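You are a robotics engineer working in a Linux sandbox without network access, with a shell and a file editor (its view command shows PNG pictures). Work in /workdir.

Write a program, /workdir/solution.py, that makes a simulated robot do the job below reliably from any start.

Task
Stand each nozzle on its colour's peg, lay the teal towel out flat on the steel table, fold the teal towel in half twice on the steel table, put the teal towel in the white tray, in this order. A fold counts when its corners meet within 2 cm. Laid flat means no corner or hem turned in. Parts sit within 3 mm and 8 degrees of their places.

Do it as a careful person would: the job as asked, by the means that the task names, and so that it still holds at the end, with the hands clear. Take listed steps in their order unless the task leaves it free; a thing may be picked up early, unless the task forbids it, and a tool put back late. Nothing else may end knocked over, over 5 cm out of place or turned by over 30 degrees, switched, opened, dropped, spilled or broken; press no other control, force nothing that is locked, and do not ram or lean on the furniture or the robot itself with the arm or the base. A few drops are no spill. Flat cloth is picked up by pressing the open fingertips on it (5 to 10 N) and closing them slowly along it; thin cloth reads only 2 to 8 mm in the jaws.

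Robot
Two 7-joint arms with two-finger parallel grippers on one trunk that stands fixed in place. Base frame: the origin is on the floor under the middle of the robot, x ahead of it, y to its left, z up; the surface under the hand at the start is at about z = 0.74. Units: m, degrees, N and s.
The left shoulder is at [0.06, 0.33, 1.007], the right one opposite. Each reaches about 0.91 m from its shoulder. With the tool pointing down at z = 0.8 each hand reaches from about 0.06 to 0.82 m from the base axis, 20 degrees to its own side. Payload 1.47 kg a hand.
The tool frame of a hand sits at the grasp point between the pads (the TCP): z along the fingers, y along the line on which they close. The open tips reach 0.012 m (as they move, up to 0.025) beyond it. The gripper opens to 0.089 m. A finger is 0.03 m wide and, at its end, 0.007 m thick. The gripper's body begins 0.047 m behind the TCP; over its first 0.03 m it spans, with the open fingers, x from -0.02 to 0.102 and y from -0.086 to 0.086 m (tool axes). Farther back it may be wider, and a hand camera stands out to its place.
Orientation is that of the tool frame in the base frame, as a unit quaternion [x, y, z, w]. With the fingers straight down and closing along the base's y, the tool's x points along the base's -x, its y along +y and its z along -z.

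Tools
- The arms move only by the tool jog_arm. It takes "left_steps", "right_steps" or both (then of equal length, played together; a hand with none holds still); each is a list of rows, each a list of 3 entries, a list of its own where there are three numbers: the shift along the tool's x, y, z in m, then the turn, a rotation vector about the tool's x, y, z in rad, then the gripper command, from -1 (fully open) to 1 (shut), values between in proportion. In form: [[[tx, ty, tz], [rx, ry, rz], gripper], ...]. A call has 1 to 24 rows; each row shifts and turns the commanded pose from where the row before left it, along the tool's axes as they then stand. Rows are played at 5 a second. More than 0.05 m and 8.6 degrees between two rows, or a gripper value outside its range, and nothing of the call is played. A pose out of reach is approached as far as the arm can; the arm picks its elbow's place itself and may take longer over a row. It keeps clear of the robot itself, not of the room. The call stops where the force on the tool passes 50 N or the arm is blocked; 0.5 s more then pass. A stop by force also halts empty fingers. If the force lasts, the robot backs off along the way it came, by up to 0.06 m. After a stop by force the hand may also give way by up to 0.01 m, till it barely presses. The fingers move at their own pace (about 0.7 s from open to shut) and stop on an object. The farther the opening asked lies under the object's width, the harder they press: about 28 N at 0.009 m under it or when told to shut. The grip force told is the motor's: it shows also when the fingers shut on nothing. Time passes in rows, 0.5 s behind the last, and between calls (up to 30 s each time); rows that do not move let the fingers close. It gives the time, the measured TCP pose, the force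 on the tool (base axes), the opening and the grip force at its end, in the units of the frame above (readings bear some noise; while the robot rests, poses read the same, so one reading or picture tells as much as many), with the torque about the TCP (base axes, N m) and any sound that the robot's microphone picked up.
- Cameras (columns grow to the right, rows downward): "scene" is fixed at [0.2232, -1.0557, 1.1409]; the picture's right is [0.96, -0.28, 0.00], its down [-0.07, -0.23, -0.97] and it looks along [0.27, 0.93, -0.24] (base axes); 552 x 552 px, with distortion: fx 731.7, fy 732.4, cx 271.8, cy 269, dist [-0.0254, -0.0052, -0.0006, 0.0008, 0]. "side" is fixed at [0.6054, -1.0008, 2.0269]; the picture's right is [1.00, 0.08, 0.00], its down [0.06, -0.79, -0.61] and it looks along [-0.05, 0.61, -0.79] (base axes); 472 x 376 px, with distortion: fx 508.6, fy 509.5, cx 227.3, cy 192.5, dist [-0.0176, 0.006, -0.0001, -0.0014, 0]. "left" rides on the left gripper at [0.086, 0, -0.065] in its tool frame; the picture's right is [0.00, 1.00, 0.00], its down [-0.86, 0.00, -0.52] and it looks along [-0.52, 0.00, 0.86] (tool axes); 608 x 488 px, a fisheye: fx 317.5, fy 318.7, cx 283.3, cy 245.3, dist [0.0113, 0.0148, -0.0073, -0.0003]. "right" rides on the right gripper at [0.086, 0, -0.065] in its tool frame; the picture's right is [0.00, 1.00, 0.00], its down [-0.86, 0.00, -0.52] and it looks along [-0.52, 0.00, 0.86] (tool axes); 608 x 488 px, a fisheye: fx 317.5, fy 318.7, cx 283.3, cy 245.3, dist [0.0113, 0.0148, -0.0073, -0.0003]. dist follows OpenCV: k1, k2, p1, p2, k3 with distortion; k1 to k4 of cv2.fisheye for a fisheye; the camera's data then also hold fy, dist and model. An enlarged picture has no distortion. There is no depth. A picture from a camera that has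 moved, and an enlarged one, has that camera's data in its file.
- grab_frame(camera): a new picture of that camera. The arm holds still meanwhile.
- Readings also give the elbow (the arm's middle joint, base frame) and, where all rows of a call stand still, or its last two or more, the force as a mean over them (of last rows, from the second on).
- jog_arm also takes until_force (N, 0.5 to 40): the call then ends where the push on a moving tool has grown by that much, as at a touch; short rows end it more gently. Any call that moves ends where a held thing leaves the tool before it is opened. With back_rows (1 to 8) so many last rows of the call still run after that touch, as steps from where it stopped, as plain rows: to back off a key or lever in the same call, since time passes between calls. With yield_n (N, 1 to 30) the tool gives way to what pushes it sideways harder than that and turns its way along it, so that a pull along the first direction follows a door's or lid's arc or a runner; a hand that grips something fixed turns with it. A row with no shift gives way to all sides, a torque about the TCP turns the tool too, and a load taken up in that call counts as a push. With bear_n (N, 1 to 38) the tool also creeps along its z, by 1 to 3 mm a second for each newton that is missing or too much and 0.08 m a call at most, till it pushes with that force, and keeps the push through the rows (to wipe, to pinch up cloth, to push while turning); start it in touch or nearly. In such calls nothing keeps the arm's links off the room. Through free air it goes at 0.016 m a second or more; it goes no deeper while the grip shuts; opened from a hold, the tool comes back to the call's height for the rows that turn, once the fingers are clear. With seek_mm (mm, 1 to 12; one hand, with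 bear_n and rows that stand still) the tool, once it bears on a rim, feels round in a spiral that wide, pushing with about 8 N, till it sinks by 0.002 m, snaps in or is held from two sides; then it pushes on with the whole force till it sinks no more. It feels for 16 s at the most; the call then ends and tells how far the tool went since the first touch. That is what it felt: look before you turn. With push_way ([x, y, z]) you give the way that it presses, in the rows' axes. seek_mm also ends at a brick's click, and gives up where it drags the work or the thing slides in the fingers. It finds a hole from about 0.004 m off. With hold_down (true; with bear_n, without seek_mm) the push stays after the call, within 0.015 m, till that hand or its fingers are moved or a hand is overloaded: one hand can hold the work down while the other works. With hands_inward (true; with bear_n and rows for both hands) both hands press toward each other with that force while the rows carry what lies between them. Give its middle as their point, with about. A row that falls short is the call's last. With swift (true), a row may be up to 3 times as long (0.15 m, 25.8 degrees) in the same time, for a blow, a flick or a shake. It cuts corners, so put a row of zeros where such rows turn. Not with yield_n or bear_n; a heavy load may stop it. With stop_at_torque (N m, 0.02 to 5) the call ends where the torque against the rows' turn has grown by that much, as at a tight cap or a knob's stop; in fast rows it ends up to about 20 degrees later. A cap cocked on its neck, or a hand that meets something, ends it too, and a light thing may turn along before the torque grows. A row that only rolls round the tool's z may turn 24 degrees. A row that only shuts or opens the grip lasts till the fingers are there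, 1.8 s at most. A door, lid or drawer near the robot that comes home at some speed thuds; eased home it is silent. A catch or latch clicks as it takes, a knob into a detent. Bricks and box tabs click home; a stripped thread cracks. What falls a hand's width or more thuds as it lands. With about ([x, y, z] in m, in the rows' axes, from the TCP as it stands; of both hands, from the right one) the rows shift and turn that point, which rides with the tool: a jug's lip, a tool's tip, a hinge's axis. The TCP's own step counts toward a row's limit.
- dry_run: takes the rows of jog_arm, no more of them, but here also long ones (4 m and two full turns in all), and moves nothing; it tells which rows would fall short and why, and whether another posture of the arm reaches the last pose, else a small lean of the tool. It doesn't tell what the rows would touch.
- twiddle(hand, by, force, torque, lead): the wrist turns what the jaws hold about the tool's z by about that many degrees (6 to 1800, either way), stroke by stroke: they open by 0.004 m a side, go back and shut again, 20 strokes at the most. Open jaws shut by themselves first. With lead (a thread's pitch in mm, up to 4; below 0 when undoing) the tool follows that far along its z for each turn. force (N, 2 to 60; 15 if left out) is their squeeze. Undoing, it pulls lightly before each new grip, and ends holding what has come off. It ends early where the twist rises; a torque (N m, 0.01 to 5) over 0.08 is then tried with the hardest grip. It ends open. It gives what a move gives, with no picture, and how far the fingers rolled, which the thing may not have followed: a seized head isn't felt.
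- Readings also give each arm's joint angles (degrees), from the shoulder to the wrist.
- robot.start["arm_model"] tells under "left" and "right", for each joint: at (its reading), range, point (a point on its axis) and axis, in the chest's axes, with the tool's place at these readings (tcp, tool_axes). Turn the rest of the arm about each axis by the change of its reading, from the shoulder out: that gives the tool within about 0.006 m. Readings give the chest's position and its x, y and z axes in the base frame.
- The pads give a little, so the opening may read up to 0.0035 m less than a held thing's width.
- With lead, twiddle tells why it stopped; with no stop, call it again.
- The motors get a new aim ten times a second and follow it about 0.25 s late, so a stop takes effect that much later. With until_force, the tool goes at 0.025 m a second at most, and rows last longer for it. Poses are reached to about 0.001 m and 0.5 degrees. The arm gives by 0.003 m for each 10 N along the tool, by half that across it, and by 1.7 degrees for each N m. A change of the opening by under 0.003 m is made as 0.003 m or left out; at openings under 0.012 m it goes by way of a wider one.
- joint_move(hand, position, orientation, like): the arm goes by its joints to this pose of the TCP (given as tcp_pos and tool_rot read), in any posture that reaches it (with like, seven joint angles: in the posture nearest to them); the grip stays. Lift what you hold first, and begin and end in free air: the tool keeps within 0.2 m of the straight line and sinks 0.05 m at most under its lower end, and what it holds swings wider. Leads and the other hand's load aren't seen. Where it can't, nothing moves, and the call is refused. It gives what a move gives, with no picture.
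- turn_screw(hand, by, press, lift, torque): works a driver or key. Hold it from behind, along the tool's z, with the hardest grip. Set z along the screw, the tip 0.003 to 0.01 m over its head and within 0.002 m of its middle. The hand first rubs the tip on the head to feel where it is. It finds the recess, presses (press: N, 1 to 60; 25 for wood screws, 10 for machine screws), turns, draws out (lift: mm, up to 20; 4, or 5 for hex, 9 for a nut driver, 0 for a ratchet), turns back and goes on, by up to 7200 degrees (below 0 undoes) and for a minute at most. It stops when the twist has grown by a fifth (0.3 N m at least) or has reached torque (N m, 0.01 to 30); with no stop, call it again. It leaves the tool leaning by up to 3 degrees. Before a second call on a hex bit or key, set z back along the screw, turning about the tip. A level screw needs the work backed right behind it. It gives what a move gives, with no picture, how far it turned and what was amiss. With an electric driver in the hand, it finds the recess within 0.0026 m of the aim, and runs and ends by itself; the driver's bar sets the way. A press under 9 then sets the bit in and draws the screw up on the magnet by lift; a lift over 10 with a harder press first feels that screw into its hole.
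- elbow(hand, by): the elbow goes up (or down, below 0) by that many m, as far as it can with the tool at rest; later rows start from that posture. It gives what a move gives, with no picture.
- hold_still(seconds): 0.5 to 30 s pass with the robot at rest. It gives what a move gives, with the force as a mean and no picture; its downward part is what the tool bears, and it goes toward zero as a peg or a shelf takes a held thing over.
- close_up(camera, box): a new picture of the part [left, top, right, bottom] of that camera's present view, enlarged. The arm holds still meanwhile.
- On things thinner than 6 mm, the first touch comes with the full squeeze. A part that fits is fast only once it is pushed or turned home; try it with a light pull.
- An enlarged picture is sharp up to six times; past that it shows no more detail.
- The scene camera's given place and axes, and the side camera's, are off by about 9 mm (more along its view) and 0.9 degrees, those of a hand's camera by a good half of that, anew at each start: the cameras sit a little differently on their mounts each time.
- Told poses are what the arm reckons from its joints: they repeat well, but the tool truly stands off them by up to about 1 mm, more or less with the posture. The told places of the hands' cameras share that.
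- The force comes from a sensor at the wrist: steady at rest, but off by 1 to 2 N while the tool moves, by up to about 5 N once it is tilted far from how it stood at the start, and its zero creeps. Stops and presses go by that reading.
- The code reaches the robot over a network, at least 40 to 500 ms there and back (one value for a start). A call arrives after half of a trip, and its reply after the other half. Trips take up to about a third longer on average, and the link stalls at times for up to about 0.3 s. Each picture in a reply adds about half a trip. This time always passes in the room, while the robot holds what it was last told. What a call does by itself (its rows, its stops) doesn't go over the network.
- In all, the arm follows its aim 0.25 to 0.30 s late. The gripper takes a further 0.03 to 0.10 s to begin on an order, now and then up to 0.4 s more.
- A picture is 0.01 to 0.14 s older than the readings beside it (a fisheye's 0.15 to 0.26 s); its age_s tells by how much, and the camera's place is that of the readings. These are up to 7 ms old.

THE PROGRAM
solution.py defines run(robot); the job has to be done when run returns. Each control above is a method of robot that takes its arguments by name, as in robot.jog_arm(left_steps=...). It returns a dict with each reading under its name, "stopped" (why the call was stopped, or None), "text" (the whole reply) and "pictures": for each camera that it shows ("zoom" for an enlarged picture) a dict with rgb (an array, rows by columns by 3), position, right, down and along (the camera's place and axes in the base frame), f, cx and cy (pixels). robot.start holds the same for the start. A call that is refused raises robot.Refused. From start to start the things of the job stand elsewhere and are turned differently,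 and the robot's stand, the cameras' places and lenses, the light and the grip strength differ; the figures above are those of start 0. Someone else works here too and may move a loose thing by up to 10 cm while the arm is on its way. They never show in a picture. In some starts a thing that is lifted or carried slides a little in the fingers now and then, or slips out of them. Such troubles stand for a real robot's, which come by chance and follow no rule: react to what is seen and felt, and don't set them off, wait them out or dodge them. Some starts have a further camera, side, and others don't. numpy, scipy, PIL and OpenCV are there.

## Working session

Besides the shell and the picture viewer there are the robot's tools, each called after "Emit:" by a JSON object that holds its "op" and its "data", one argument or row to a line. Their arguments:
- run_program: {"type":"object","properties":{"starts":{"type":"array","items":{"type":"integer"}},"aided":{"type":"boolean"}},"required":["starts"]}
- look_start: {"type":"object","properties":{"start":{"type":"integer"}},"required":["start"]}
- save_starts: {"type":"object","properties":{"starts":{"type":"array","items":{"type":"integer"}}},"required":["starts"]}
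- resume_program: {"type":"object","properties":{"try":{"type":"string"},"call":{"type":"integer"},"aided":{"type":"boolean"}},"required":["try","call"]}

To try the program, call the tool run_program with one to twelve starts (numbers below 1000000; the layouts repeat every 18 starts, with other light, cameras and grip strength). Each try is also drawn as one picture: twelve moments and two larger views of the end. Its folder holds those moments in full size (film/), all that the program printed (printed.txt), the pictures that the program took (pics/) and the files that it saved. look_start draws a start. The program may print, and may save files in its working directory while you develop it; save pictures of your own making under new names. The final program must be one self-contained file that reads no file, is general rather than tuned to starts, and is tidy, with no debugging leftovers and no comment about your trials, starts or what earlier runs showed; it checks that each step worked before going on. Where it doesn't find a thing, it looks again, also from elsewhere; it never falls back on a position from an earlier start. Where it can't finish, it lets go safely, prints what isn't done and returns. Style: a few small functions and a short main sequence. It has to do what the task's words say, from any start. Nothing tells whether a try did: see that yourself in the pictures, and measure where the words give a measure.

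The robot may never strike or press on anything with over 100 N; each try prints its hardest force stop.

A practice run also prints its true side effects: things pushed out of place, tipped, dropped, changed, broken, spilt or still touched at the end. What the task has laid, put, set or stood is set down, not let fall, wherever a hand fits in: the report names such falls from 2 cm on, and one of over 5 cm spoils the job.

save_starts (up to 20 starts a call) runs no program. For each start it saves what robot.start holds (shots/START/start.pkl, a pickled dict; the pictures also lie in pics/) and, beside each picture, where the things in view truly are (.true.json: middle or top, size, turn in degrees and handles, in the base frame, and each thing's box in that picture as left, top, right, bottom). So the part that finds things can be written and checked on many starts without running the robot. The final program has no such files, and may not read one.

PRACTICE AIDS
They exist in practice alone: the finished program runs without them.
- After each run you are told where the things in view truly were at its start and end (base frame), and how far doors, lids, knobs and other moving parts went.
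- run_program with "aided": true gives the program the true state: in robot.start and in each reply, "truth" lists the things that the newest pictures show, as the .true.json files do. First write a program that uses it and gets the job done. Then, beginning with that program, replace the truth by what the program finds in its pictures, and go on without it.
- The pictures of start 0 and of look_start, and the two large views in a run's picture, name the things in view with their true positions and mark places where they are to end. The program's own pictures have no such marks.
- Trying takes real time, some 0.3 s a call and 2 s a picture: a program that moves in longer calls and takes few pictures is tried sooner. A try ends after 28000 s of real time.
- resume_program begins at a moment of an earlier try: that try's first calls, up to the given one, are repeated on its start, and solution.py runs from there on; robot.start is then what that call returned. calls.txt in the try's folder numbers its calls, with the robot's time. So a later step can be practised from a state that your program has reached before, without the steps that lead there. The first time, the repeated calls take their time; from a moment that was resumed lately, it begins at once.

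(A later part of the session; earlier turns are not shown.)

```bash
cd /workdir/dev; cat p6*.py p7*.py
```

```text
# ---------------------------------------------------------------- handling cloth

TOUCH_Z = TABLE + TIPS          # TCP height at which the fingertips meet the table
ANY_PLEAT, ONE_LAYER, TWO_LAYERS = (0.0007, OPEN), (0.0015, 0.0038), (0.003, OPEN)     # what the shut jaws read
# `closing` and `camera` are the bearings of the jaws' line and, roughly, of the side that the camera is to be on.
# The hand moves by `drift` while the jaws close from `gap`; `tilt` raises the fingertip that `closing` points to.
Grip = namedtuple("Grip", "place closing camera gap drift tilt", defaults=(0, 0.04, np.zeros(2), 0))


def grip_pose(rig, hand, grip, z):
    """The pose for a grip, leaning only about the jaws' line so that both fingertips stay level."""
    point, closing, tilt = (*grip.place, TOUCH_Z), grip.closing, grip.tilt * heading(grip.closing)
    need = reaching_lean(hand, point) * (not reaches(hand, point, tilt))
    if need.any():
        closing = bearing(need) + 90 + np.clip(wrapped(closing - bearing(need) - 90, 180), -55, 55)
    yaws = SIDE[hand] * ((SIDE[hand] * (closing + 90) - 25) % 180 + np.array([25, 205]))
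    yaw = max((yaw for yaw in yaws if abs(yaw) < 305), key=lambda yaw: -heading(yaw) @ heading(grip.camera))
    lean = tilt + (heading(yaw) * (need @ need) / (need @ heading(yaw)) if need.any() else 0)
    return rig.pose(hand, grip.place - TIPS * np.sin(np.radians(lean)), z, yaw, lean, grip.gap)


def can_pinch(bench, tray, hand, grip):
    """Whether the hand reaches the place, with its fingertips on the table and clear of the rack and the tray's rim."""
    prints = grip.place + np.array(list(itertools.product((-1, 1), repeat=2))) * (grip.gap / 2 + 0.007, 0.015) @ Tray.axes(grip.closing)
    outside = tray.outside(prints)
    return (prints[:, 0].min() > bench.front - 0.01 and np.linalg.norm(reaching_lean(hand, (*grip.place, TOUCH_Z))) < 22
            and (not tray.found or outside.min() > 0.005 or outside.max() < -0.005)
            and min(distance(prints, peg).min() for peg in bench.pegs.values()) > 0.037)


def holds(rig, hand):
    return rig.aim[hand][6] == 0 and rig.width(hand) > ANY_PLEAT[0]


def still_there(rig, hand, towel, place):
    patch = place + np.stack(np.meshgrid(*[np.arange(-0.04, 0.041, CELL)] * 2), -1)
    changed = np.mean(cloth_in(rig.look(hand), patch) != towel.covers(patch))
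    note("  changed", hand, changed)  #D
    return changed < 0.25


def finger_reach(gap):
    """How far the fingertips reach beyond the TCP at this opening."""
    return TIPS - 0.059 + np.sqrt(0.059 ** 2 - (gap / 2 - 0.0075) ** 2)


def closing_stroke(rig, hand, grip, press):
    """The poses in which fingertips that touch the cloth close along it, while the wrist reads this upward force."""
    level = rig.aim[hand][2] - finger_reach(grip.gap) - np.clip(0.00055 * (press - rig.force(hand)[2]), -0.002, 0.005)
    return [rig.pose(hand, rig.aim[hand][:2] + (1 - gap / grip.gap) * grip.drift, level + finger_reach(gap), gap=gap)
            for gap in np.linspace(grip.gap, 0, round(grip.gap / 0.0065) + 1)]


def pinch(rig, towel, grips, press=6, widths=ANY_PLEAT):
    """Press the open fingertips on the cloth (N), close them along it and lift a little; tells whether all hold such a width."""
    above = {hand: grip_pose(rig, hand, grip, TOUCH_Z + 0.09) for hand, grip in grips.items()}
    rig.move({hand: [pose] for hand, pose in above.items()}, swift=True)
    if not all(distance(rig.place(hand), above[hand][:3]) < 0.006 and still_there(rig, hand, towel, grip.place)
               for hand, grip in grips.items()):
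        return False
    rig.move({hand: [rig.pose(hand, z=TOUCH_Z + 0.02)] for hand in grips})
    wanted = {hand: rig.force(hand)[2] + press for hand in grips}
    rig.move({hand: [rig.pose(hand, z=TABLE + finger_reach(grip.gap) - 0.001)] for hand, grip in grips.items()}, until_force=12)
    note("  press", [(rig.aim[hand].round(3), rig.force(hand)[2]) for hand in grips])  #D
    if all(rig.place(hand)[2] < TOUCH_Z + 0.016 for hand in grips):
        strokes = {hand: closing_stroke(rig, hand, grip, wanted[hand]) for hand, grip in grips.items()}
        rig.move({hand: stroke + stroke[-1:] for hand, stroke in strokes.items()})
        note("  closed", [(rig.width(hand), rig.force(hand)) for hand in grips])  #D
        if min(rig.width(hand) for hand in grips) > widths[0]:
            rig.move({hand: [rig.pose(hand, z=rig.aim[hand][2] + 0.02)] for hand in grips}, step=0.01)
            note("  lifted", [rig.width(hand) for hand in grips])  #D
            if all(widths[0] < rig.width(hand) < widths[1] for hand in grips):
                return True
        note("  thin", [rig.width(hand) for hand in grips])  #D
        rig.move({hand: stroke[::-1] for hand, stroke in strokes.items()}, step=0.005)      # stroke the pleats out again
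    let_go(rig, grips, max(grip.gap for grip in grips.values()))
    return False


def let_go(rig, hands, gap=0.035):
    rig.move({hand: [rig.pose(hand, gap=gap)] for hand in hands})
    rig.move({hand: [rig.pose(hand, z=max(rig.aim[hand][2] + 0.03, TOUCH_Z + 0.09))] for hand in hands})


def park(rig, bench, hand):
    rig.move({hand: [rig.pose(hand, (0.38, bench.middle + 0.37 * SIDE[hand], 1.08), yaw=180 * SIDE[hand], lean=(0, 0))]},
             swift=True)


def span_of(rig):
    return distance(rig.place("left"), rig.place("right"))


def carry(rig, span, y, stations, yaws=None, **options):
    """Move both hands abreast, `span` apart about y, through (x, height) stations; tells whether both still hold."""
    rig.move({hand: [rig.reaching(hand, (x, y + SIDE[hand] * span / 2, TOUCH_Z + height), yaw=yaws and yaws[hand])
                     for x, height in stations] for hand in HANDS}, **options)
    return all(holds(rig, hand) for hand in HANDS)


def trail(rig, bench, hand, yaw=None):
    """Hang the towel from one pinch and draw it across the table, so that its farthest corner trails behind."""
    side = SIDE[hand]
    rig.move({OTHER[hand]: [rig.pose(OTHER[hand], z=max(rig.aim[OTHER[hand]][2], 0.9), gap=OPEN)]})
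    park(rig, bench, OTHER[hand])
    start = np.array([bench.front + 0.13, np.clip(-0.15 * side, bench.middle - 0.15, bench.middle + 0.15), TOUCH_Z + 0.47])
    rig.move({hand: [rig.pose(hand, z=max(rig.aim[hand][2], TOUCH_Z + 0.15)), rig.reaching(hand, start, yaw=yaw)]})
    hang("hung", rig, hand)  #D
    if holds(rig, hand):
        rest, swung = rig.pose(hand), rig.pose(hand, start + [-0.03, 0.12 * side, 0.03])
        rig.play({hand: [swung, swung, rest, rest] * 2 + [swung, rest] * 3 + [rest] * 4}, swift=True)
        hang("shaken", rig, hand)  #D
    rig.move({hand: [rig.reaching(hand, start + (x, y * side, z)) for x, y, z in ((0.05, 0.15, -0.12), (0.13, 0.4, -0.24))]})


def put_down(rig, bench, hand):
    """End a trail: lower the pinch to the table and let go of it."""
    rig.move({hand: [rig.reaching(hand, (bench.front + 0.28, bench.middle + 0.17 * SIDE[hand], TOUCH_Z + 0.02))]})
    let_go(rig, [hand])
    park(rig, bench, hand)


def set_down(rig, bench):
    """Bring whatever cloth is still held down onto the middle of the table, and let go of it."""
    hands = [hand for hand in HANDS if holds(rig, hand)]
    if len(hands) == 2:
        carry(rig, min(span_of(rig), 0.3), bench.middle, [(bench.front + 0.2, 0.01)])
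    elif hands:
        trail(rig, bench, hands[0])
        put_down(rig, bench, hands[0])
    let_go(rig, HANDS)


# ---------------------------------------------------------------- the tray

def look_at_tray(rig, bench):
    for x, y in ((0.11, -0.27), (0.16, -0.17), (0.05, -0.33)):
        rig.go("right", (bench.front + x, bench.middle + y, 1.04), yaw=-180, lean=(20, 0), gap=OPEN, swift=True)
        view = rig.look("right")
        tray = Tray(view)
        note("tray", tray.score, tray.centre, tray.turn, truth("tray"))  #D
        if tray.found:
            return tray, view
    raise Unfinished("the tray was not found")


def slide_tray(rig, bench, tray, shift, turn):
    """Take the tray by the middle of its left rim, slide it along y and turn it."""
    start, end = (tray.centre + [0, y] + TRAY[1] / 2 * heading(tray.turn + angle + 90) for y, angle in ((0, 0), (shift, turn)))
    z = TOUCH_Z + 0.01
    rig.move({"right": [grip_pose(rig, "right", Grip(start, tray.turn + 90, gap=0.026), z + 0.07)]}, swift=True)
    rig.go("right", z=z + 0.022)
    if rig.go("right", z=z, until_force=5) and rig.go("right", gap=0) and holds(rig, "right"):
        rig.go("right", end, yaw=rig.aim["right"][3] + turn, until_force=8)
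        bench.tray_moved += np.array([shift, turn]) * min(1, distance(start, rig.place("right")[:2]) / distance(start, end))
    note("  rim", rig.width("right"), rig.force("right"), bench.tray_moved)  #D
    let_go(rig, ["right"], 0.026)


def tray_overlap(bench, tray):
    """How far the tray reaches into the place where the towel is to be spread."""
    return tray.centre[1] + TRAY / 2 @ np.abs(Tray.axes(tray.turn)[:, 1]) - (bench.middle - LENGTH / 2 - 0.037)


def make_room(rig, bench):
    for _ in range(4):
        tray, _ = look_at_tray(rig, bench)
        if tray_overlap(bench, tray) < 0.015:
            return
        park(rig, bench, "left")
        slide_tray(rig, bench, tray, min(bench.middle - LENGTH / 2 - 0.037 - TRAY[1] / 2 - tray.centre[1], -0.002), -tray.turn)


def put_tray_back(rig, bench):
    """Undo the robot's own moves of the tray."""
    for _ in range(4):
        if abs(bench.tray_moved[0]) < 0.01:
            return
        slide_tray(rig, bench, look_at_tray(rig, bench)[0], *-bench.tray_moved)

# ---------------------------------------------------------------- spreading the towel

# (x from the table's front edge, height): the edge strokes the trailing cloth smooth as it is drawn up over it.
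OVER_EDGE = ((-0.04, 0.33), (-0.04, 0.13), (0.05, 0.09))
LANDING = ((-0.075, 0.07), (-0.015, 0.03), (0, 0.008))       # (x from the end, height)
BLUNT = 0.0145                  # an outline that falls shorter of a corner than this has something turned in there
WIDEST_FLAP = 0.09              # that the fingers can push out


def tip_grip(tip, way):
    """A pleat just inside a corner, closing along the hem on one side of it (`way` 1 or -1)."""
    return Grip(tip.place + 0.03 * heading(bearing(tip.inward) + 12 * way), bearing(tip.inward) + 45 * way, bearing(-tip.inward))


def pinch_tip(rig, towel, hand, tip, way):
    """Pinch a corner; gives the yaw at which the cloth leaves the jaws toward the other hand, or None."""
    if not pinch(rig, towel, {hand: tip_grip(tip, way)}):
        return None
    yaw = SIDE[hand] * (rig.aim[hand][3] - bearing(tip.inward)) - 90
    return SIDE[hand] * np.clip(wrapped(yaw - 165) + 165, 60, 280)


def first_tip(bench, tray, towel, tried):
    """What looks most like a corner, or else the cloth's middle: (hand, tip, way)."""
    depth = ndimage.distance_transform_edt(towel.mask * (GRID[..., 0] > bench.front))
    middle = Tip(GRID[np.unravel_index(depth.argmax(), depth.shape)] - [0.03, 0], heading(0), 60)
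    options = [(tip.flaw + 30 * distance(tip.place, SHOULDER[hand][:2]) + 25 * sum(distance(p, tip.place) < 0.03 for p in tried)
                + way * (-1) ** len(tried), hand, tip, way) for tip in [*towel.tips(), middle] for hand in HANDS for way in (1, -1)
               if can_pinch(bench, tray, hand, tip_grip(tip, way))]
    if not options:
        raise Unfinished("no part of the towel is within reach")
    return min(options, key=lambda option: option[0])[1:]


def take_trailing_tip(rig, bench, tray, hand):
    """Pinch the corner that trails behind the other hand; gives the yaw as pinch_tip does, or None."""
    anchor = rig.place(OTHER[hand])[:2]
    for way in (1, -1, 1):
        rig.go(hand, (bench.front + 0.05, bench.middle + 0.12 * SIDE[hand], 1.02), yaw=180 * SIDE[hand], lean=(20, 0),
               gap=OPEN, swift=True)
        towel = Towel([rig.look(hand)])
        tips = [tip for tip in towel.tips() if can_pinch(bench, tray, hand, tip_grip(tip, way))
                and SIDE[hand] * (tip.place[1] - anchor[1]) > 0.1]
        tip = max(tips, key=lambda tip: distance(tip.place, anchor) - 0.0007 * tip.flaw, default=None)
        plan_image("next", towel, bench, [tip.place] if tip else [])  #D
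        note("next", hand, tip, tip and distance(tip.place, anchor), tip and true_index(tip.place))  #D
        if tip is None or not holds(rig, OTHER[hand]) or distance(tip_grip(tip, way).place, anchor) < 0.16:
            return None
        if yaw := pinch_tip(rig, towel, hand, tip, way):
            return yaw
    return None


def stretch_and_lay(rig, bench, yaws, end, slack, least=0, tuck=0):
    """Lift the towel by both pinches, draw it taut and lay it down so far from the edge; tells whether both kept hold."""
    station = [(bench.front + 0.12, 0.33)]
    rig.move({hand: [rig.pose(hand, z=max(rig.aim[hand][2], TOUCH_Z + 0.08))] for hand in HANDS})
    if carry(rig, max(least - 0.02, 0.22), bench.middle, station, yaws) and carry(rig, 0.46, bench.middle, station, until_force=2.5):
        note("taut", span_of(rig), least, rig.force("left"), rig.force("right"), rig.width("left"), rig.width("right"))  #D
        span = max(span_of(rig), least) - slack
        stations = [(bench.front + x, height) for x, height in OVER_EDGE] + [(bench.front + end + x, height) for x, height in LANDING]
        if all(carry(rig, span - 2 * inward, bench.middle, part, step=step)
               for part, step, inward in ((stations[:2], 0.045, 0), (stations[2:-1], 0.03, 0), (stations[-1:], 0.012, tuck))):
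            return True
    note("LOST", span_of(rig), rig.width("left"), rig.width("right"))  #D
    set_down(rig, bench)
    return False


def lay_by_diagonal(rig, bench, tray, towel, tried):
    """Take a corner and the one that trails behind it; laid down by these two, the towel shows a long hem."""
    first, tip, way = first_tip(bench, tray, towel, tried)
    note("first", first, tip, true_index(tip.place))  #D
    tried.append(tip.place)
    park(rig, bench, OTHER[first])
    yaws = {first: pinch_tip(rig, towel, first, tip, way)}
    if not yaws[first]:
        return
    trail(rig, bench, first, yaws[first])
    yaws[OTHER[first]] = holds(rig, first) and take_trailing_tip(rig, bench, tray, OTHER[first])
    if not yaws[OTHER[first]]:
        park(rig, bench, OTHER[first])
        put_down(rig, bench, first)
    elif stretch_and_lay(rig, bench, yaws, 0.255, 0.02):
        let_go(rig, HANDS)


def hem_grips(bench, tray, towel, hem, attempt):
    """A pleat at each end of a long hem, as near as the hands can get; None if they cannot take it."""
    along, grips = unit(hem.left - hem.right), {}
    for hand, end in zip(HANDS, (hem.left, hem.right)):
        inward = -SIDE[hand] * along
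        side = towel.edge(end + 0.018 * hem.inward, inward) - 0.018 * hem.inward
        options = (Grip(towel.edge(side + inset * inward, hem.inward) + 0.014 * hem.inward, bearing(along), drift=0.02 * inward)
                   for inset in np.array([0.032, 0.045, 0.06]) + 0.004 * attempt)
        grips[hand] = next((grip for grip in options if can_pinch(bench, tray, hand, grip)), None)
    return grips if all(grips.values()) and abs(bearing(along) - 90) < 50 else None


def lay_by_hem(rig, bench, tray, towel, far, attempt):
    """Lift the towel by a long hem, lay it down with the other one trailing and stroke the pleats out.

    Taken by its near hem the towel turns over, and that hem comes down as a flap on top. Tells whether it was lifted.
    """
    grips = hem_grips(bench, tray, towel, towel.long_hem(far), attempt)
    note("hem", far, grips and [true_index(g.place) for g in grips.values()])  #D
    if not (grips and pinch(rig, towel, grips, 5, ANY_PLEAT if attempt else ONE_LAYER)):
        return False
    turn = 90 - bearing(grips["right"].drift)
    yaws = {hand: SIDE[hand] * np.clip(SIDE[hand] * (rig.aim[hand][3] + turn), 30, 305) for hand in HANDS}
    end, tuck = (0.275, 0.008) if far > 0 else (0.22, 0)
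    if stretch_and_lay(rig, bench, yaws, end, 0.008, span_of(rig), tuck):
        strokes = {}
        for hand, grip in grips.items():
            start = rig.aim[hand][:2] + TIPS * np.sin(np.radians(rig.aim[hand][4:6]))
            strokes[hand] = [grip_pose(rig, hand, Grip(start + [0, SIDE[hand] * travel], 90, gap=gap), TOUCH_Z - 0.002)
                             for travel, gap in [(0, 0), *np.linspace((0, 0), (0.024 + tuck, grip.gap), 6)]]
        rig.move(strokes)
        let_go(rig, HANDS, grips["left"].gap)
    return True


def plough_pose(rig, hand, start, way, gap, height):
    """The jaws open by `gap` along `way`, the rear fingertip at `start` and this high, the front one a little higher."""
    tilt = 1.5
    tips = finger_reach(gap) + gap / 2 * np.radians(tilt)
    return grip_pose(rig, hand, Grip(start + gap / 2 * way, bearing(way), gap=gap, tilt=tilt), TABLE + tips + height)


def plough(rig, bench, tray, towel, far):
    """Push out what lies turned over on top at a hem's corners: one finger pins the cloth while the other opens."""
    strokes = {}
    for hand, side in SIDE.items():
        reached, lack = towel.lack(side, far)
        way = far * towel.across if far * unit(lack) @ towel.across > 0.82 else unit(lack)
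        depth, inward = lack @ way, -side * towel.along - far * towel.across
        start = reached - (depth + 0.012) * way + 0.016 * (inward - (inward @ way) * way)
        gap = min(2 * depth + 0.035, 0.085)
        while gap > 0.03 and not can_pinch(bench, tray, hand, Grip(start + gap / 2 * way, bearing(way), gap=gap)):
            gap -= 0.005
        if BLUNT - 0.002 < np.linalg.norm(lack) < WIDEST_FLAP and gap > 0.03:
            strokes[hand] = start, way, gap
    note("plough", far, strokes)  #D
    if strokes:
        for height, options in ((0.07, {"swift": True}), (0.02, {}), (-0.003, {"step": 0.006})):
            rig.move({hand: [plough_pose(rig, hand, start, way, 0, height)] for hand, (start, way, _) in strokes.items()}, **options)
        note("  pinned", [rig.force(hand) for hand in strokes])  #D
        rig.move({hand: [plough_pose(rig, hand, start, way, share * gap, -0.003) for share in np.linspace(0.1, 1, 10)]
                  for hand, (start, way, gap) in strokes.items()})
        note("  ploughed", [rig.force(hand) for hand in strokes])  #D
        rig.move({hand: [rig.pose(hand, z=TOUCH_Z + 0.08)] for hand in strokes})


def lies_clear(bench, tray, towel):
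    """Whether the towel lies crosswise on the bare table."""
    return (towel.along[1] > 0.8 and towel.outline[:, 0].min() > bench.front - 0.005
            and min(distance(towel.outline, peg).min() for peg in bench.pegs.values()) > 0.024
            and (not tray.found or tray.outside(towel.outline).min() > 0))


def find_towel(rig, bench):
    """The towel and the tray as both hands see them; where they see no cloth, they look from elsewhere."""
    for shift in ((0, 0), (0.12, 0), (0, 0.1), (0, -0.12)):
        views = look_down(rig, bench, shift)
        towel = Towel(views)
        if towel.area > 0.005:
            return towel, Tray(views[1])
    raise Unfinished("the towel was not found on the table")


def since(moves, *kinds):
    """The moves made after the last one of these kinds."""
    return list(itertools.takewhile(lambda move: move not in kinds, reversed(moves)))


def next_move(towel, moves):
    """What to do to the towel as it lies, after these moves."""
    flips = since(moves, "diagonal").count("flip")
    if not towel.is_open():
        promising = moves[-1:] == ["diagonal"] or (flips < 3 and towel.area > 0.6 * LENGTH * WIDTH)
        return "flip" if promising and towel.long_hem(-1) else "diagonal"
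    smoothings, ploughings = since(moves, "flip", "diagonal").count("smooth"), since(moves, "flip", "diagonal", "smooth")
    if towel.bluntness(1) > BLUNT:
        if len(ploughings) < (1 if smoothings else 4) and towel.bluntness(1) < WIDEST_FLAP:
            return "plough far"
    elif smoothings and towel.bluntness(-1) > BLUNT and ploughings.count("plough near") < 2:
        return "plough near"
    elif smoothings < 3:
        return "smooth"
    return "flip" if flips < 5 else "diagonal"


def spread(rig, bench):
    """Work on the towel, a move at a time, till it lies flat."""
    tried, moves, misses = [], [], 0
    for _ in range(120):
        towel, tray = find_towel(rig, bench)
        report("spread", towel, bench)  #D
        if towel.is_flat(0.009 + 0.001 * min(moves.count("smooth"), 4)) and lies_clear(bench, tray, towel):
            return towel
        if _ROB.last["clock"] > VARIANT["limit"]: raise Unfinished("time")  #D
        if tray.found and tray_overlap(bench, tray) > 0.03 and tray.outside(towel.outline).min() > 0.01:
            make_room(rig, bench)
            continue
        move = next_move(towel, moves) if misses < 3 else "diagonal"
        if move == "diagonal":
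            lay_by_diagonal(rig, bench, tray, towel, tried)
        elif move.startswith("plough"):
            plough(rig, bench, tray, towel, 1 if move == "plough far" else -1)
        elif not lay_by_hem(rig, bench, tray, towel, 1 if move == "smooth" else -1, misses):
            misses += 1
            continue
        moves.append(move)
        misses = 0
    raise Unfinished("the towel could not be laid flat")
```

```bash
cd /workdir/dev; cat p8*.py p9*.py; echo ------; cat x7.py; echo ------; cat x8.py; echo -----; cat xr.py; cat fake.py
```

```text
# ---------------------------------------------------------------- folding
# A fold is made by lifting the towel at its middle, so that both halves hang. Drawn up over the table's front edge
# from there, the layers close on each other evenly.

FLAT, STRIP, PACKET = (LENGTH, WIDTH), (LENGTH + 0.004, WIDTH / 2 + 0.002), (LENGTH / 2 + 0.006, WIDTH / 2 + 0.005)
SCOOPS = ((0.02, 0.03, 0), (0.02, 0.035, 5), (0.016, 0.03, 5))     # how much of the fold is taken, the gap, the tilt


def draw_over_edge(rig, bench, ends, yaw, hanging, tray=None):
    """Lift a pinched fold, draw it up over the edge, lay it down at {hand: end} and let go of it."""
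    turn, floor, rim = (tray.turn, 0.004, 0.02) if tray else (0, 0, 0)
    way = heading(turn)
    edges = {hand: end - way * (end[0] - bench.front) / way[0] for hand, end in ends.items()}
    stages = ((edges, 0.035, [(0.06, hanging + 0.03)]),
              (edges, 0.04, [(-0.035, hanging + 0.03), (-0.035, rim + 0.06), (0.03, rim + 0.04)]),
              (ends, 0.02, [(-0.03, rim + 0.03), (0, floor + 0.014)]))
    rig.move({hand: [rig.pose(hand, z=TOUCH_Z + hanging + 0.03)] for hand in ends}, step=0.03)
    for origins, step, stations in stages:
        if all(holds(rig, hand) for hand in ends):
            rig.move({hand: [rig.reaching(hand, (*(origin + travel * way), TOUCH_Z + height), yaw=SIDE[hand] * yaw + turn)
                             for travel, height in stations] for hand, origin in origins.items()}, step=step)
    note("  drawn", [rig.width(hand) for hand in ends])  #D
    if not all(holds(rig, hand) for hand in ends):
        return set_down(rig, bench)
    rig.move({hand: [rig.pose(hand, gap=0.017)] for hand in ends})
    rig.move({hand: [rig.pose(hand, end + 0.022 * way, TOUCH_Z + floor + height) for height in (0.04, 0.09)]
              for hand, end in ends.items()}, step=0.025)


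def fold_lengthwise(rig, bench, tray, towel, attempt):
    """Bring the long hems together; they come to lie toward the robot."""
    grips = {}
    for hand, side in SIDE.items():
        middle = np.mean([towel.edge(towel.boxed(0.75 * side, far), -far * towel.across) for far in (1, -1)], 0)
        end = towel.edge(middle + 0.125 * side * towel.size[0] * towel.along, -side * towel.along)
        options = (Grip(end - inset * side * towel.along, bearing(towel.across), 90 * side)
                   for inset in np.array([0.022, 0.04, 0.06]) + 0.008 * attempt)
        grips[hand] = next((grip for grip in options if can_pinch(bench, tray, hand, grip)), None)
    if all(grips.values()) and pinch(rig, towel, grips):
        ends = {hand: np.array([bench.front + 0.17, bench.middle + side * span_of(rig) / 2]) for hand, side in SIDE.items()}
        draw_over_edge(rig, bench, ends, 270, WIDTH / 2)


def draw_packet(rig, bench, yaw=90):
    draw_over_edge(rig, bench, {"right": np.array([bench.front + 0.205, bench.middle - 0.11])}, yaw, LENGTH / 2)


def fold_across(rig, bench, tray, towel, attempt):
    """Bring the strip's ends together; they come to lie toward the robot."""
    middle = np.mean([towel.edge(towel.boxed(side, 0), -side * towel.along) for side in (1, -1)], 0)
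    grip = Grip(middle - (0.005, 0.015, -0.005, 0.01, 0)[attempt] * towel.across, bearing(towel.along), gap=0.058)
    park(rig, bench, "left")
    if pinch(rig, towel, {"right": grip}, 8.5, TWO_LAYERS):
        draw_packet(rig, bench)


def scoop(rig, bench, tray, packet, attempt):
    """Take the packet by its fold, with one fingertip on it and one beyond it; tells whether all layers are held."""
    inward = -packet.along * np.sign(packet.along[0])
    fold = packet.edge(packet.centre - inward * packet.size[0] / 2, inward)
    depth, gap, tilt = SCOOPS[attempt % len(SCOOPS)]
    note("scoop", depth, gap, tilt)  #D
    grip = Grip(fold + (depth - gap / 2) * inward, bearing(inward), 90, gap, gap / 2 * inward, tilt)
    park(rig, bench, "left")
    return can_pinch(bench, tray, "right", grip) and pinch(rig, packet, {"right": grip}, 9, TWO_LAYERS)


def fold_twice(rig, bench, towel):
    """Fold the flat towel, checking its outline after each fold; gives the packet, or None if a fold went wrong."""
    tray = Tray(towel.views[1])
    for fold, before, after in ((fold_lengthwise, FLAT, STRIP), (fold_across, STRIP, PACKET)):
        for attempt in range(5):
            fold(rig, bench, tray, towel, attempt)
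            towel, tray = find_towel(rig, bench)
            report("fold1" if fold is fold_lengthwise else "fold2", towel, bench)  #D
            if not towel.measures(*before):
                break
        if not towel.measures(*after):
            return None
    return towel


def put_in_tray(rig, bench, packet):
    """Tells whether the packet came to lie in the tray, still folded."""
    for attempt in range(5):
        tray = look_at_tray(rig, bench)[0]
        if scoop(rig, bench, tray, packet, attempt + VARIANT["seed"]):
            draw_over_edge(rig, bench, {"right": tray.centre + 0.078 * heading(tray.turn)}, 90, LENGTH / 2, tray)
        tray, view = look_at_tray(rig, bench)
        packet = Towel([view])
        report("end", packet, bench)  #D
        if tray.outside(packet.outline).max() < 0:
            return packet.measures(*1.02 * np.array(PACKET))
        packet, _ = find_towel(rig, bench)
        if not packet.measures(*PACKET):
            break
    return False


# ---------------------------------------------------------------- the job

def fold_into_tray(rig, bench):
    """Lay the towel flat, fold it and put it in the tray; where it comes out askew, it is spread and folded anew."""
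    make_room(rig, bench)
    for _ in range(5):
        packet = fold_twice(rig, bench, spread(rig, bench))
        if packet and put_in_tray(rig, bench, packet):
            return
    raise Unfinished("the towel did not stay neatly folded")


def withdraw(rig, bench):
    """Put down whatever is held, and take the hands clear."""
    if bench and any(holds(rig, hand) for hand in HANDS):
        set_down(rig, bench)
    let_go(rig, HANDS)
    rig.move({hand: [HOME[hand]] for hand in HANDS}, swift=True)


def run(robot):
    choose_variant(robot)  #D
    rig, bench = Rig(robot), None
    to_do = ["nozzles on their pegs", "towel laid flat, folded twice and in the tray", "tray back in its place"]
    try:
        bench = survey(rig)
        if left_over := place_nozzles(rig, bench):
            raise Unfinished("these nozzles are not seated: " + ", ".join(left_over))
        to_do.pop(0)
        fold_into_tray(rig, bench)
        to_do.pop(0)
        put_tray_back(rig, bench)
        to_do.pop(0)
    except (Unfinished, robot.Refused) as reason:
        print(f"Stopped, as {reason}. Not done: {'; '.join(to_do)}.")
    withdraw(rig, bench)
    if not to_do:
        print("Done.")
------

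def fold_into_tray(rig, bench):
    make_room(rig, bench)
    towel = spread(rig, bench); tray = Tray(towel.views[1]); t = VARIANT["seed"]
    for fold, before in ((fold_lengthwise, FLAT), (fold_across, STRIP)):
        for attempt in range(3):
            fold(rig, bench, tray, towel, attempt)
            towel, tray = find_towel(rig, bench)
            report("fold1" if fold is fold_lengthwise else "fold2", towel, bench)
            if not towel.measures(*before): break
    for k in range(3):
        if abs(towel.size - PACKET).max() > 0.03: return
        if scoop(rig, bench, tray, towel, t + k + 1):
            over = (t // 3 + k * (t // 6)) % 2
            note("X over", over)
            draw_packet(rig, bench, 270 if over else 90)
        towel, tray = find_towel(rig, bench); report("fold2", towel, bench)
    note("X result", put_in_tray(rig, bench, towel))
------

def profile(point):
    c = _ROB.grab_frame(camera="scene")["pictures"]["scene"] if "scene" not in PROF else PROF["scene"]
    PROF["scene"] = c
    d = np.array([*point, TABLE + 0.01]) - c["position"]; z = d @ np.array(c["along"])
    u, v = c["cx"] + c["f"] * (d @ np.array(c["right"])) / z, c["cy"] + c["f"] * (d @ np.array(c["down"])) / z
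    _ROB.close_up(camera="scene", box=[int(u - 55), int(v - 40), int(u + 45), int(v + 35)])
PROF = {}

def draw_x(rig, bench, yaw, landing):
    hand = "right"; end = np.array([bench.front + 0.205, bench.middle - 0.11]); way = heading(0); hanging = LENGTH / 2
    edge = np.array([bench.front, end[1]])
    low, lean, gap, shift = landing
    stages = ((edge, 0.035, [(0.06, hanging + 0.03)]),
              (edge, 0.04, [(-0.035, hanging + 0.03), (-0.035, 0.06), (0.03, 0.04)]),
              (end, 0.02, [(-0.03, 0.03), (0, 0.014)]))
    rig.move({hand: [rig.pose(hand, z=TOUCH_Z + hanging + 0.03)]}, step=0.03)
    for origin, step, stations in stages:
        rig.move({hand: [rig.reaching(hand, (*(origin + travel * way), TOUCH_Z + height), yaw=-yaw) for travel, height in stations]}, step=step)
    note("  drawn", rig.width(hand))
    if low < 0.014 or lean:
        rig.move({hand: [rig.pose(hand, end - TIPS * np.sin(np.radians(lean)) * way, TABLE + TIPS * np.cos(np.radians(lean)) + low + 0.009 * abs(np.sin(np.radians(lean))), lean=(lean, 0))]}, step=0.006)
        note("  low", rig.force(hand)); profile(end)
    rig.move({hand: [rig.pose(hand, gap=gap)]})
    at = rig.aim[hand][:2].copy(); t = np.tan(np.radians(lean))
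    rig.move({hand: [rig.pose(hand, at + (shift - t * (height - low)) * way, TOUCH_Z + height) for height in (0.04, 0.09)]}, step=0.025)
    profile(end)
    return end

def scoop_x(rig, bench, packet, depth, gap, tilt, press, drift):
    inward = -packet.along * np.sign(packet.along[0])
    fold = packet.edge(packet.centre - inward * packet.size[0] / 2, inward)
    note("scoop", depth, gap, tilt, press, drift)
    grip = Grip(fold + (depth - gap / 2) * inward, bearing(inward), 90, gap, drift * gap / 2 * inward, tilt)
    park(rig, bench, "left")
    ok = pinch(rig, packet, {"right": grip}, press, TWO_LAYERS)
    profile(fold)
    return ok

def run(robot):
    rig, bench, J = resumed(robot)
    for yaw, landing, scoops in J["steps"]:
        note("X landing", yaw, landing)
        draw_x(rig, bench, yaw, landing)
        packet, tray = find_towel(rig, bench); report("fold2", packet, bench)
        for s in scoops:
            if scoop_x(rig, bench, packet, *s): break
            packet, tray = find_towel(rig, bench); report("fold2", packet, bench)
        else: return
-----

def resumed(robot):
    import json
    job = json.load(open("/tmp/jobs.json"))[ticket()]; s = job.pop("state")
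    VARIANT.update(job); note("JOB", job)
    robot.start.setdefault("arm_model", s["model"])
    robot.start.setdefault("chest position", [0.0, 0.0, 1.0071])
    robot.start["pictures"] = s["cams"]
    rig = Rig(robot)
    rig.fix = {h: np.array(v) for h, v in s["fix"].items()}
    bench = Bench.__new__(Bench)
    pegs = np.array(s["pegs"]).reshape(4, 2)
    bench.pegs, bench.rack = dict(zip(COLOURS, pegs)), pegs.mean(0)
    bench.front, bench.middle = bench.rack[0] - 0.142, pegs[:, 1].min() - 0.058 - LENGTH / 2
    bench.tray_moved = np.array(s["moved"])
    rig.arms["left"].room = bench.wall = bench.rack[1] + 0.245
    return rig, bench, job

def rel(tag, rig, hand="right", cams=("scene",)):
    peek(*cams)
    if tt():
        c = np.array(tt()[0]); D = np.linalg.norm(c[:, None] - c[None], axis=-1)
        note(tag, f"max {D.max()*1000:.0f}", str(((c - rig.place(hand)) * 1000).round().astype(int).tolist()).replace(" ", ""), "w", rig.width(hand))
"""A kinematic stand-in for the robot, to catch coding errors before a slow run."""
import pickle,sys,os,numpy as np,cv2
from scipy.spatial.transform import Rotation as R
import sol
from sol import *
import time; time.sleep=lambda s:None
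class Fake:
    class Refused(Exception): pass
    def __init__(s,shapes):
        s.start=pickle.load(open('/workdir/shots/0/start.pkl','rb')); s.r={k:v for k,v in s.start.items() if k not in('pictures','truth')}
        s.arms={h:Arm(s.start['arm_model'][h],s.start['chest position'],SIDE[h]) for h in HANDS}; s.stat={h:[] for h in HANDS}; s.dev=[]
        s.shapes=shapes; s.k=0; s.n=0; s.was=False; s.tray=np.array([0.615,-0.405])
    def reply(s,**k):
        s.n+=1
        if s.n>3000: raise SystemExit('too many calls')
        return dict(s.r,**dict(dict(stopped=None,text='',pictures={}),**k))
    def jog_arm(s,**k):
        stopped=None
        for h in HANDS:
            rows=k.get(h+'_steps',[]); assert len(rows)<=24
            p=np.array(s.r[h+'_tcp_pos']); q=R.from_quat(s.r[h+'_tool_rot'])
            for t,w,g in rows:
                m=3 if k.get('swift') else 1
                assert np.linalg.norm(t)<=0.05*m and np.degrees(np.linalg.norm(w))<=8.6*m,(t,w)
                p=p+q.apply(t); q=q*R.from_rotvec(w); old=s.r[h+'_grip_width']; s.r[h+'_grip_width']=max((1-g)/2*OPEN,0.0035)
                s.ik(h,p,q)
                if old<0.004 and s.r[h+'_grip_width']>0.004: s.was=True
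                if k.get('until_force')==2.5 and abs(p[1]+0.06)>s.span/2: stopped='force'; break
            if rows and p[2]<TOUCH_Z and 'until_force' in k: p[2]=TOUCH_Z+0.002; stopped='force'
            s.r[h+'_tcp_pos']=p.tolist(); s.r[h+'_tool_rot']=q.as_quat().tolist()
        return s.reply(stopped=stopped)
    span=0.43
    def ik(s,h,p,q):
        a=s.arms[h]; j=np.array(s.r[h+'_joint angles'])
        for _ in range(4):
            points,axes,tcp,tool=a.chain(j); J=np.c_[np.cross(axes,tcp-points),axes].T
            j=j+np.degrees(np.linalg.lstsq(J,np.r_[p-tcp,R.from_matrix(q.as_matrix()@tool.T).as_rotvec()],rcond=1e-2)[0])
        s.r[h+'_joint angles']=j.tolist(); s.stat[h].append((SIDE[h]*points[3,1]+0.13*max(SIDE[h]*axes[3,1],.45),abs(j[2]),abs(j[0]),abs(j[6])))
    def joint_move(s,hand,position,orientation,like):
        mid=(np.array(like)+s.r[hand+'_joint angles'])/2; s.dev.append(round(1000*np.linalg.norm(s.arms[hand].chain(mid)[2]-position)))
        s.r[hand+'_joint angles']=like; s.r[hand+'_tcp_pos']=position; s.r[hand+'_tool_rot']=orientation; s.ik(hand,np.array(position),R.from_quat(orientation)); return s.reply()
    def __getattr__(s,name): return lambda **k:s.reply()
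    def grab_frame(s,camera):
        if camera=='scene': return s.reply()
        if s.was: s.k=min(s.k+1,len(s.shapes)-1); s.was=False
        p=dict(s.start['pictures'][camera]); q=R.from_quat(s.r[camera+'_tool_rot'])
        p.update(position=np.array(s.r[camera+'_tcp_pos'])+q.apply([0.086,0,-0.065]),right=q.apply([0,1,0]),down=q.apply([-0.857,0,-0.515]),along=q.apply([-0.515,0,0.857]))
        v=View(p,np.zeros(6)); h,w=p['rgb'].shape[:2]; px=np.stack(np.meshgrid(np.arange(w),np.arange(h)),-1)
        g=v.on_plane(px,TABLE+0.002); im=np.full((h,w,3),170,np.uint8)
        top=np.zeros((1200,1600),np.uint8); cv2.fillPoly(top,[((np.array(s.shapes[s.k])+[0,0.8])*1000)[:,::-1].astype(np.int32)],1)
        g2=v.on_plane(px,RIM_Z); im[abs((abs(g2-s.tray)-TRAY/2).max(-1))<0.002]=230
        im[cv2.remap(top,((g[...,1]+0.8)*1000).astype(np.float32),(g[...,0]*1000).astype(np.float32),cv2.INTER_NEAREST)>0]=(20,110,108)
        p['rgb']=im
        return s.reply(pictures={camera:p})
class B: pass
def bench():
    b=Bench.__new__(Bench); b.pegs=dict(zip(COLOURS,np.array([[0.59,0.336-0.054*i] for i in range(4)]))); b.rack=np.array([0.59,0.255]); b.front=0.448; b.wall=0.5; b.middle=-0.0785; b.tray_moved=np.zeros(2); return b
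def rect(x0,x1,y0,y1): return [(x0,y0),(x1,y0),(x1,y1),(x0,y1)]
heap=[(0.55,-0.1),(0.62,-0.16),(0.7,-0.1),(0.7,0.02),(0.6,0.05)]
tri=[(0.72,0.16),(0.72,-0.28),(0.51,-0.14)]
flat=rect(0.48,0.752,-0.256,0.134); strip=rect(0.48,0.618,-0.258,0.136); packet=rect(0.47,0.671,-0.24,-0.10); intray=rect(0.515,0.72,-0.477,-0.333)
if __name__=='__main__':
    os.makedirs('/tmp/f',exist_ok=True); os.chdir('/tmp/f'); open('log.txt','w')
    sol.survey=lambda rig:(turn_cameras_outward(rig),bench())[1]; sol.place_nozzles=lambda *a:[]
    F=Fake(eval(sys.argv[1])); sol.run(F); print({h:np.max(v,0).round(3) for h,v in F.stat.items()},'reposes',F.dev,'calls',F.n)
    os.system("grep -v -e changed -e press -e lifted log.txt | cut -c1-130 | tail -%s"%(sys.argv[2] if len(sys.argv)>2 else 30))
```

```bash
cd /workdir/runs; grep -h -E "FOLD[12]" 03[6-9]*/log.txt 04[0-4]*/log.txt | grep -E "size \[0\.(3|4)" | sed -E 's/.*(FOLD[12]).*(sides.*) open.*\| size/\1 \2 size/' | cut -c1-150 | head -60; cat /workdir/dev/f3.py; cat /workdir/dev/sm.py; cat /workdir/dev/f4.py
```

```text
FOLD1 sides 6 17 | 393 383 | 388 389 z[1, 3, 16, 10] size [0.397,0.136] fill 0.955 blunt  flaws [5,16,8,12]
FOLD1 sides 5 17 | 355 348 | 351 353 z[1, 3, 14, 10] size [0.359,0.142] fill 0.942 blunt  flaws [5,14,6,15]
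FOLD1 sides 6 17 | 393 383 | 388 389 z[1, 3, 16, 10] size [0.397,0.136] fill 0.955 blunt  flaws [5,16,8,12]
FOLD1 sides 5 35 | 356 363 | 352 368 z[1, 3, 1, 11] size [0.372,0.146] fill 0.908 blunt  flaws [9,12,8,22]
FOLD1 sides 6 17 | 393 383 | 388 389 z[1, 3, 16, 10] size [0.397,0.136] fill 0.955 blunt  flaws [5,16,8,12]
FOLD1 sides 2 6 | 395 399 | 395 399 z[1, 3, 5, 1] size [0.396,0.142] fill 0.943 blunt  flaws [6,8,6,6]
FOLD1 sides 2 5 | 395 398 | 396 397 z[1, 3, 4, 1] size [0.396,0.141] fill 0.962 blunt  flaws [8,9,7,11]
FOLD1 sides 4 5 | 394 398 | 396 396 z[1, 4, 2, 1] size [0.396,0.14] fill 0.966 blunt  flaws [11,24,5,14]
FOLD1 sides 3 6 | 396 399 | 396 399 z[1, 3, 2, 1] size [0.396,0.139] fill 0.971 blunt  flaws [8,23,6,18]
FOLD1 sides 2 4 | 395 398 | 396 397 z[1, 2, 2, 1] size [0.392,0.138] fill 0.977 blunt  flaws [5,6,6,5]
FOLD1 sides 5 11 | 398 395 | 403 390 z[2, 1, 1, 3] size [0.398,0.139] fill 0.964 blunt  flaws [7,39,6,30]
FOLD1 sides 6 9 | 397 396 | 399 394 z[4, 1, 1, 1] size [0.398,0.139] fill 0.967 blunt  flaws [7,9,14,13]
FOLD1 sides 3 7 | 395 397 | 393 399 z[1, 3, 3, 1] size [0.396,0.144] fill 0.941 blunt  flaws [6,10,12,8]
FOLD1 sides 2 5 | 396 397 | 395 398 z[1, 3, 2, 1] size [0.397,0.143] fill 0.941 blunt  flaws [5,8,8,7]
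FOLD1 sides 2 10 | 393 397 | 393 397 z[1, 3, 12, 11] size [0.394,0.14] fill 0.97 blunt  flaws [11,6,5,17]
FOLD1 sides 13 27 | 398 396 | 410 384 z[1, 3, 1, 1] size [0.406,0.147] fill 0.913 blunt  flaws [21,5,17,49,24]
FOLD1 sides 5 7 | 393 395 | 390 398 z[1, 2, 2, 1] size [0.392,0.14] fill 0.973 blunt  flaws [5,6,9,22]
FOLD1 sides 12 5 | 391 391 | 392 390 z[1, 1, 14, 12] size [0.398,0.138] fill 0.952 blunt  flaws [9,14,9,19]
FOLD1 sides 3 1 | 386 387 | 388 385 z[3, 1, 20, 21] size [0.397,0.139] fill 0.963 blunt  flaws [5,9,26,15]
FOLD1 sides 2 5 | 395 396 | 394 397 z[1, 3, 4, 1] size [0.394,0.141] fill 0.966 blunt  flaws [11,8,8,6]
FOLD1 sides 2 5 | 395 396 | 394 397 z[1, 3, 4, 1] size [0.394,0.143] fill 0.957 blunt  flaws [6,6,10,5]
FOLD1 sides 11 3 | 394 395 | 396 393 z[1, 2, 3, 1] size [0.397,0.138] fill 0.964 blunt  flaws [13,11,7,7]
FOLD1 sides 3 8 | 397 391 | 396 392 z[3, 1, 2, 3] size [0.394,0.14] fill 0.976 blunt  flaws [6,9,8,21]
FOLD1 sides 3 12 | 397 392 | 398 391 z[2, 1, 4, 13] size [0.395,0.139] fill 0.969 blunt  flaws [6,10,6,17]
FOLD1 sides 4 5 | 395 398 | 394 399 z[1, 3, 4, 3] size [0.397,0.14] fill 0.964 blunt  flaws [7,11,9,6]
FOLD1 sides 3 7 | 398 394 | 400 392 z[4, 2, 2, 2] size [0.396,0.142] fill 0.962 blunt  flaws [5,12,9,14]
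FOLD1 sides 8 4 | 392 397 | 397 392 z[1, 3, 3, 1] size [0.394,0.139] fill 0.98 blunt  flaws [17,5,5,4]
FOLD1 sides 5 3 | 396 394 | 396 394 z[1, 6, 2, 1] size [0.394,0.141] fill 0.964 blunt  flaws [5,4,21,9]
import sys,re,glob,numpy as np
a,b=int(sys.argv[1]),int(sys.argv[-1])
for d in sorted(glob.glob('/workdir/runs/*')):
    if not a<=int(d.split('/')[-1][:3])<=b: continue
    L=open(d+'/log.txt').read().replace(', ',',').split('\n'); print(d.split('/')[-1],L[0].split('JOB')[-1].split('VARIANT')[-1]); last=''
    for i,l in enumerate(L):
        if 'lifted' in l: last=re.sub(r'.*?\] +','',l,count=1)
        if re.search(r'\] +(hang|laid|outside|MISS)',l): print('     ',re.sub(r'.*?\] +','',l,count=1))
        m=re.match(r'\[(\d+) \d+s\] (FOLD1|FOLD2|END)',l)
        if m and i+1<len(L) and 'corners' in L[i+1]:
            c=np.array(eval(L[i+1].split('corners')[1]))*1000
            sz=re.search(r'size (\S+ fill \S+)',l).group(1); f=lambda a:str(np.round(a).astype(int).tolist()).replace(' ','')
            if m.group(2)=='FOLD1':
                c=c[np.argsort(c[:,1])]; p=[q[np.argsort(q[:,2])] for q in (c[:2],c[2:])]
                print('  ',m.group(1),'F1 top-bottom',f(p[0][1]-p[0][0]),f(p[1][1]-p[1][0]),sz,last)
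            else:
                c=c[np.argsort(c[:,2],kind='stable')]; D=np.linalg.norm(c[:,None]-c[None],axis=-1)
                print('  ',m.group(1),m.group(2),f'max {D.max():.0f}',f(c-[*np.median(c[:,:2],0),740]),sz,last)
import sys,re,glob
for d in sorted(glob.glob(f'/workdir/runs/{sys.argv[1]}')):
    out='== '+d.split('/')[-1]
    for l in open(d+'/log.txt'):
        n,l=re.match(r'\[(\d+) \d+s\] *(.*)',l).groups(); w=l.split()
        if w[0] in('SPREAD','FOLD1','FOLD2','END','REFOLD1','PACKET'):
            o=re.search(r'open ([\d.]+)',l); out+=f"\n{n}:{w[0][:6].replace('SPREAD','')} {o and o.group(1)}"
            if len(sys.argv)>2 and (not o or float(o.group(1))>0.8 or w[0]!='SPREAD'): out+=' '+re.sub(r'open [\d.]+ |size |fill [\d.]+ | flaws.*|sides ','',l[len(w[0]):].replace(', ',','))
        elif w[0]=='first': out+=f" first{w[1][0].upper()}{w[-1]}"
        elif w[0]=='hem': out+=f" {'SMOOTH' if w[1]=='1' else 'FLIP'} {w[2].replace('0.0','.0')}"
        elif w[0]=='next': out+=f" >{w[1][0].upper()}{w[-1].replace('0.0','.0')}"
        elif w[0]=='changed' and float(w[2])>0.25: out+=f" chg{w[2][:4]}"
        elif w[0]=='lifted': out+=' w'+'/'.join(f"{float(x)*1000:.1f}" for x in w[1].strip('[]').split(','))
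        elif w[0]=='thin': out+=' THIN'+w[1]
        elif w[0] in ('stand','bring','wall'): out+=' '+w[0]+n
        elif w[0]=='taut': out+=f" T{w[1][:5]}"
        elif w[0]=='LOST': out+=f" LOST{w[3][:4]}"
        elif w[0] in('MISS','caught'): out+=f" {w[0]}{n}"
        elif w[0] in('hung','shaken'): out+=' '+w[0][0]+w[1].split(',')[-1][1:-1]
        elif w[0]=='plough' and w[2]!='{}': out+=' PL'+w[1]+''.join(h[0].upper() for h in ('left','right') if h in l)
        elif w[0]=='VARIANT': out+=l[7:]
    print(out)
import sys,re,glob,numpy as np
for d in sorted(glob.glob('/workdir/runs/*')):
    try: L=open(d+'/log.txt').read().replace(', ',',').split('\n')
    except: continue
    if int(d.split('/')[-1][:3])<int(sys.argv[1]): continue
    for i,l in enumerate(L):
        if re.match(r'\[(\d+) \d+s\] FOLD1',l):
            out=[]
            for j in range(i+1,min(i+30,len(L))):
                t=re.sub(r'.*?\] +','',L[j],count=1)
                if t.startswith(('closed','lifted','drawn','thin')): out.append(t[0]+re.search(r'0\.\d*',t).group(0))
                if t.startswith('FOLD1'): break
                if t.startswith('FOLD2') and 'corners' in L[j+1]:
                    c=np.array(eval(L[j+1].split('corners')[1]))*1000; D=np.linalg.norm(c[:,None]-c[None],axis=-1)
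                    out.append(f'max {D.max():.0f} z{np.sort(c[:,2]-740).round().astype(int).tolist()}'); break
            print(d.split('/')[-1],l.split(']')[0],*out)
```

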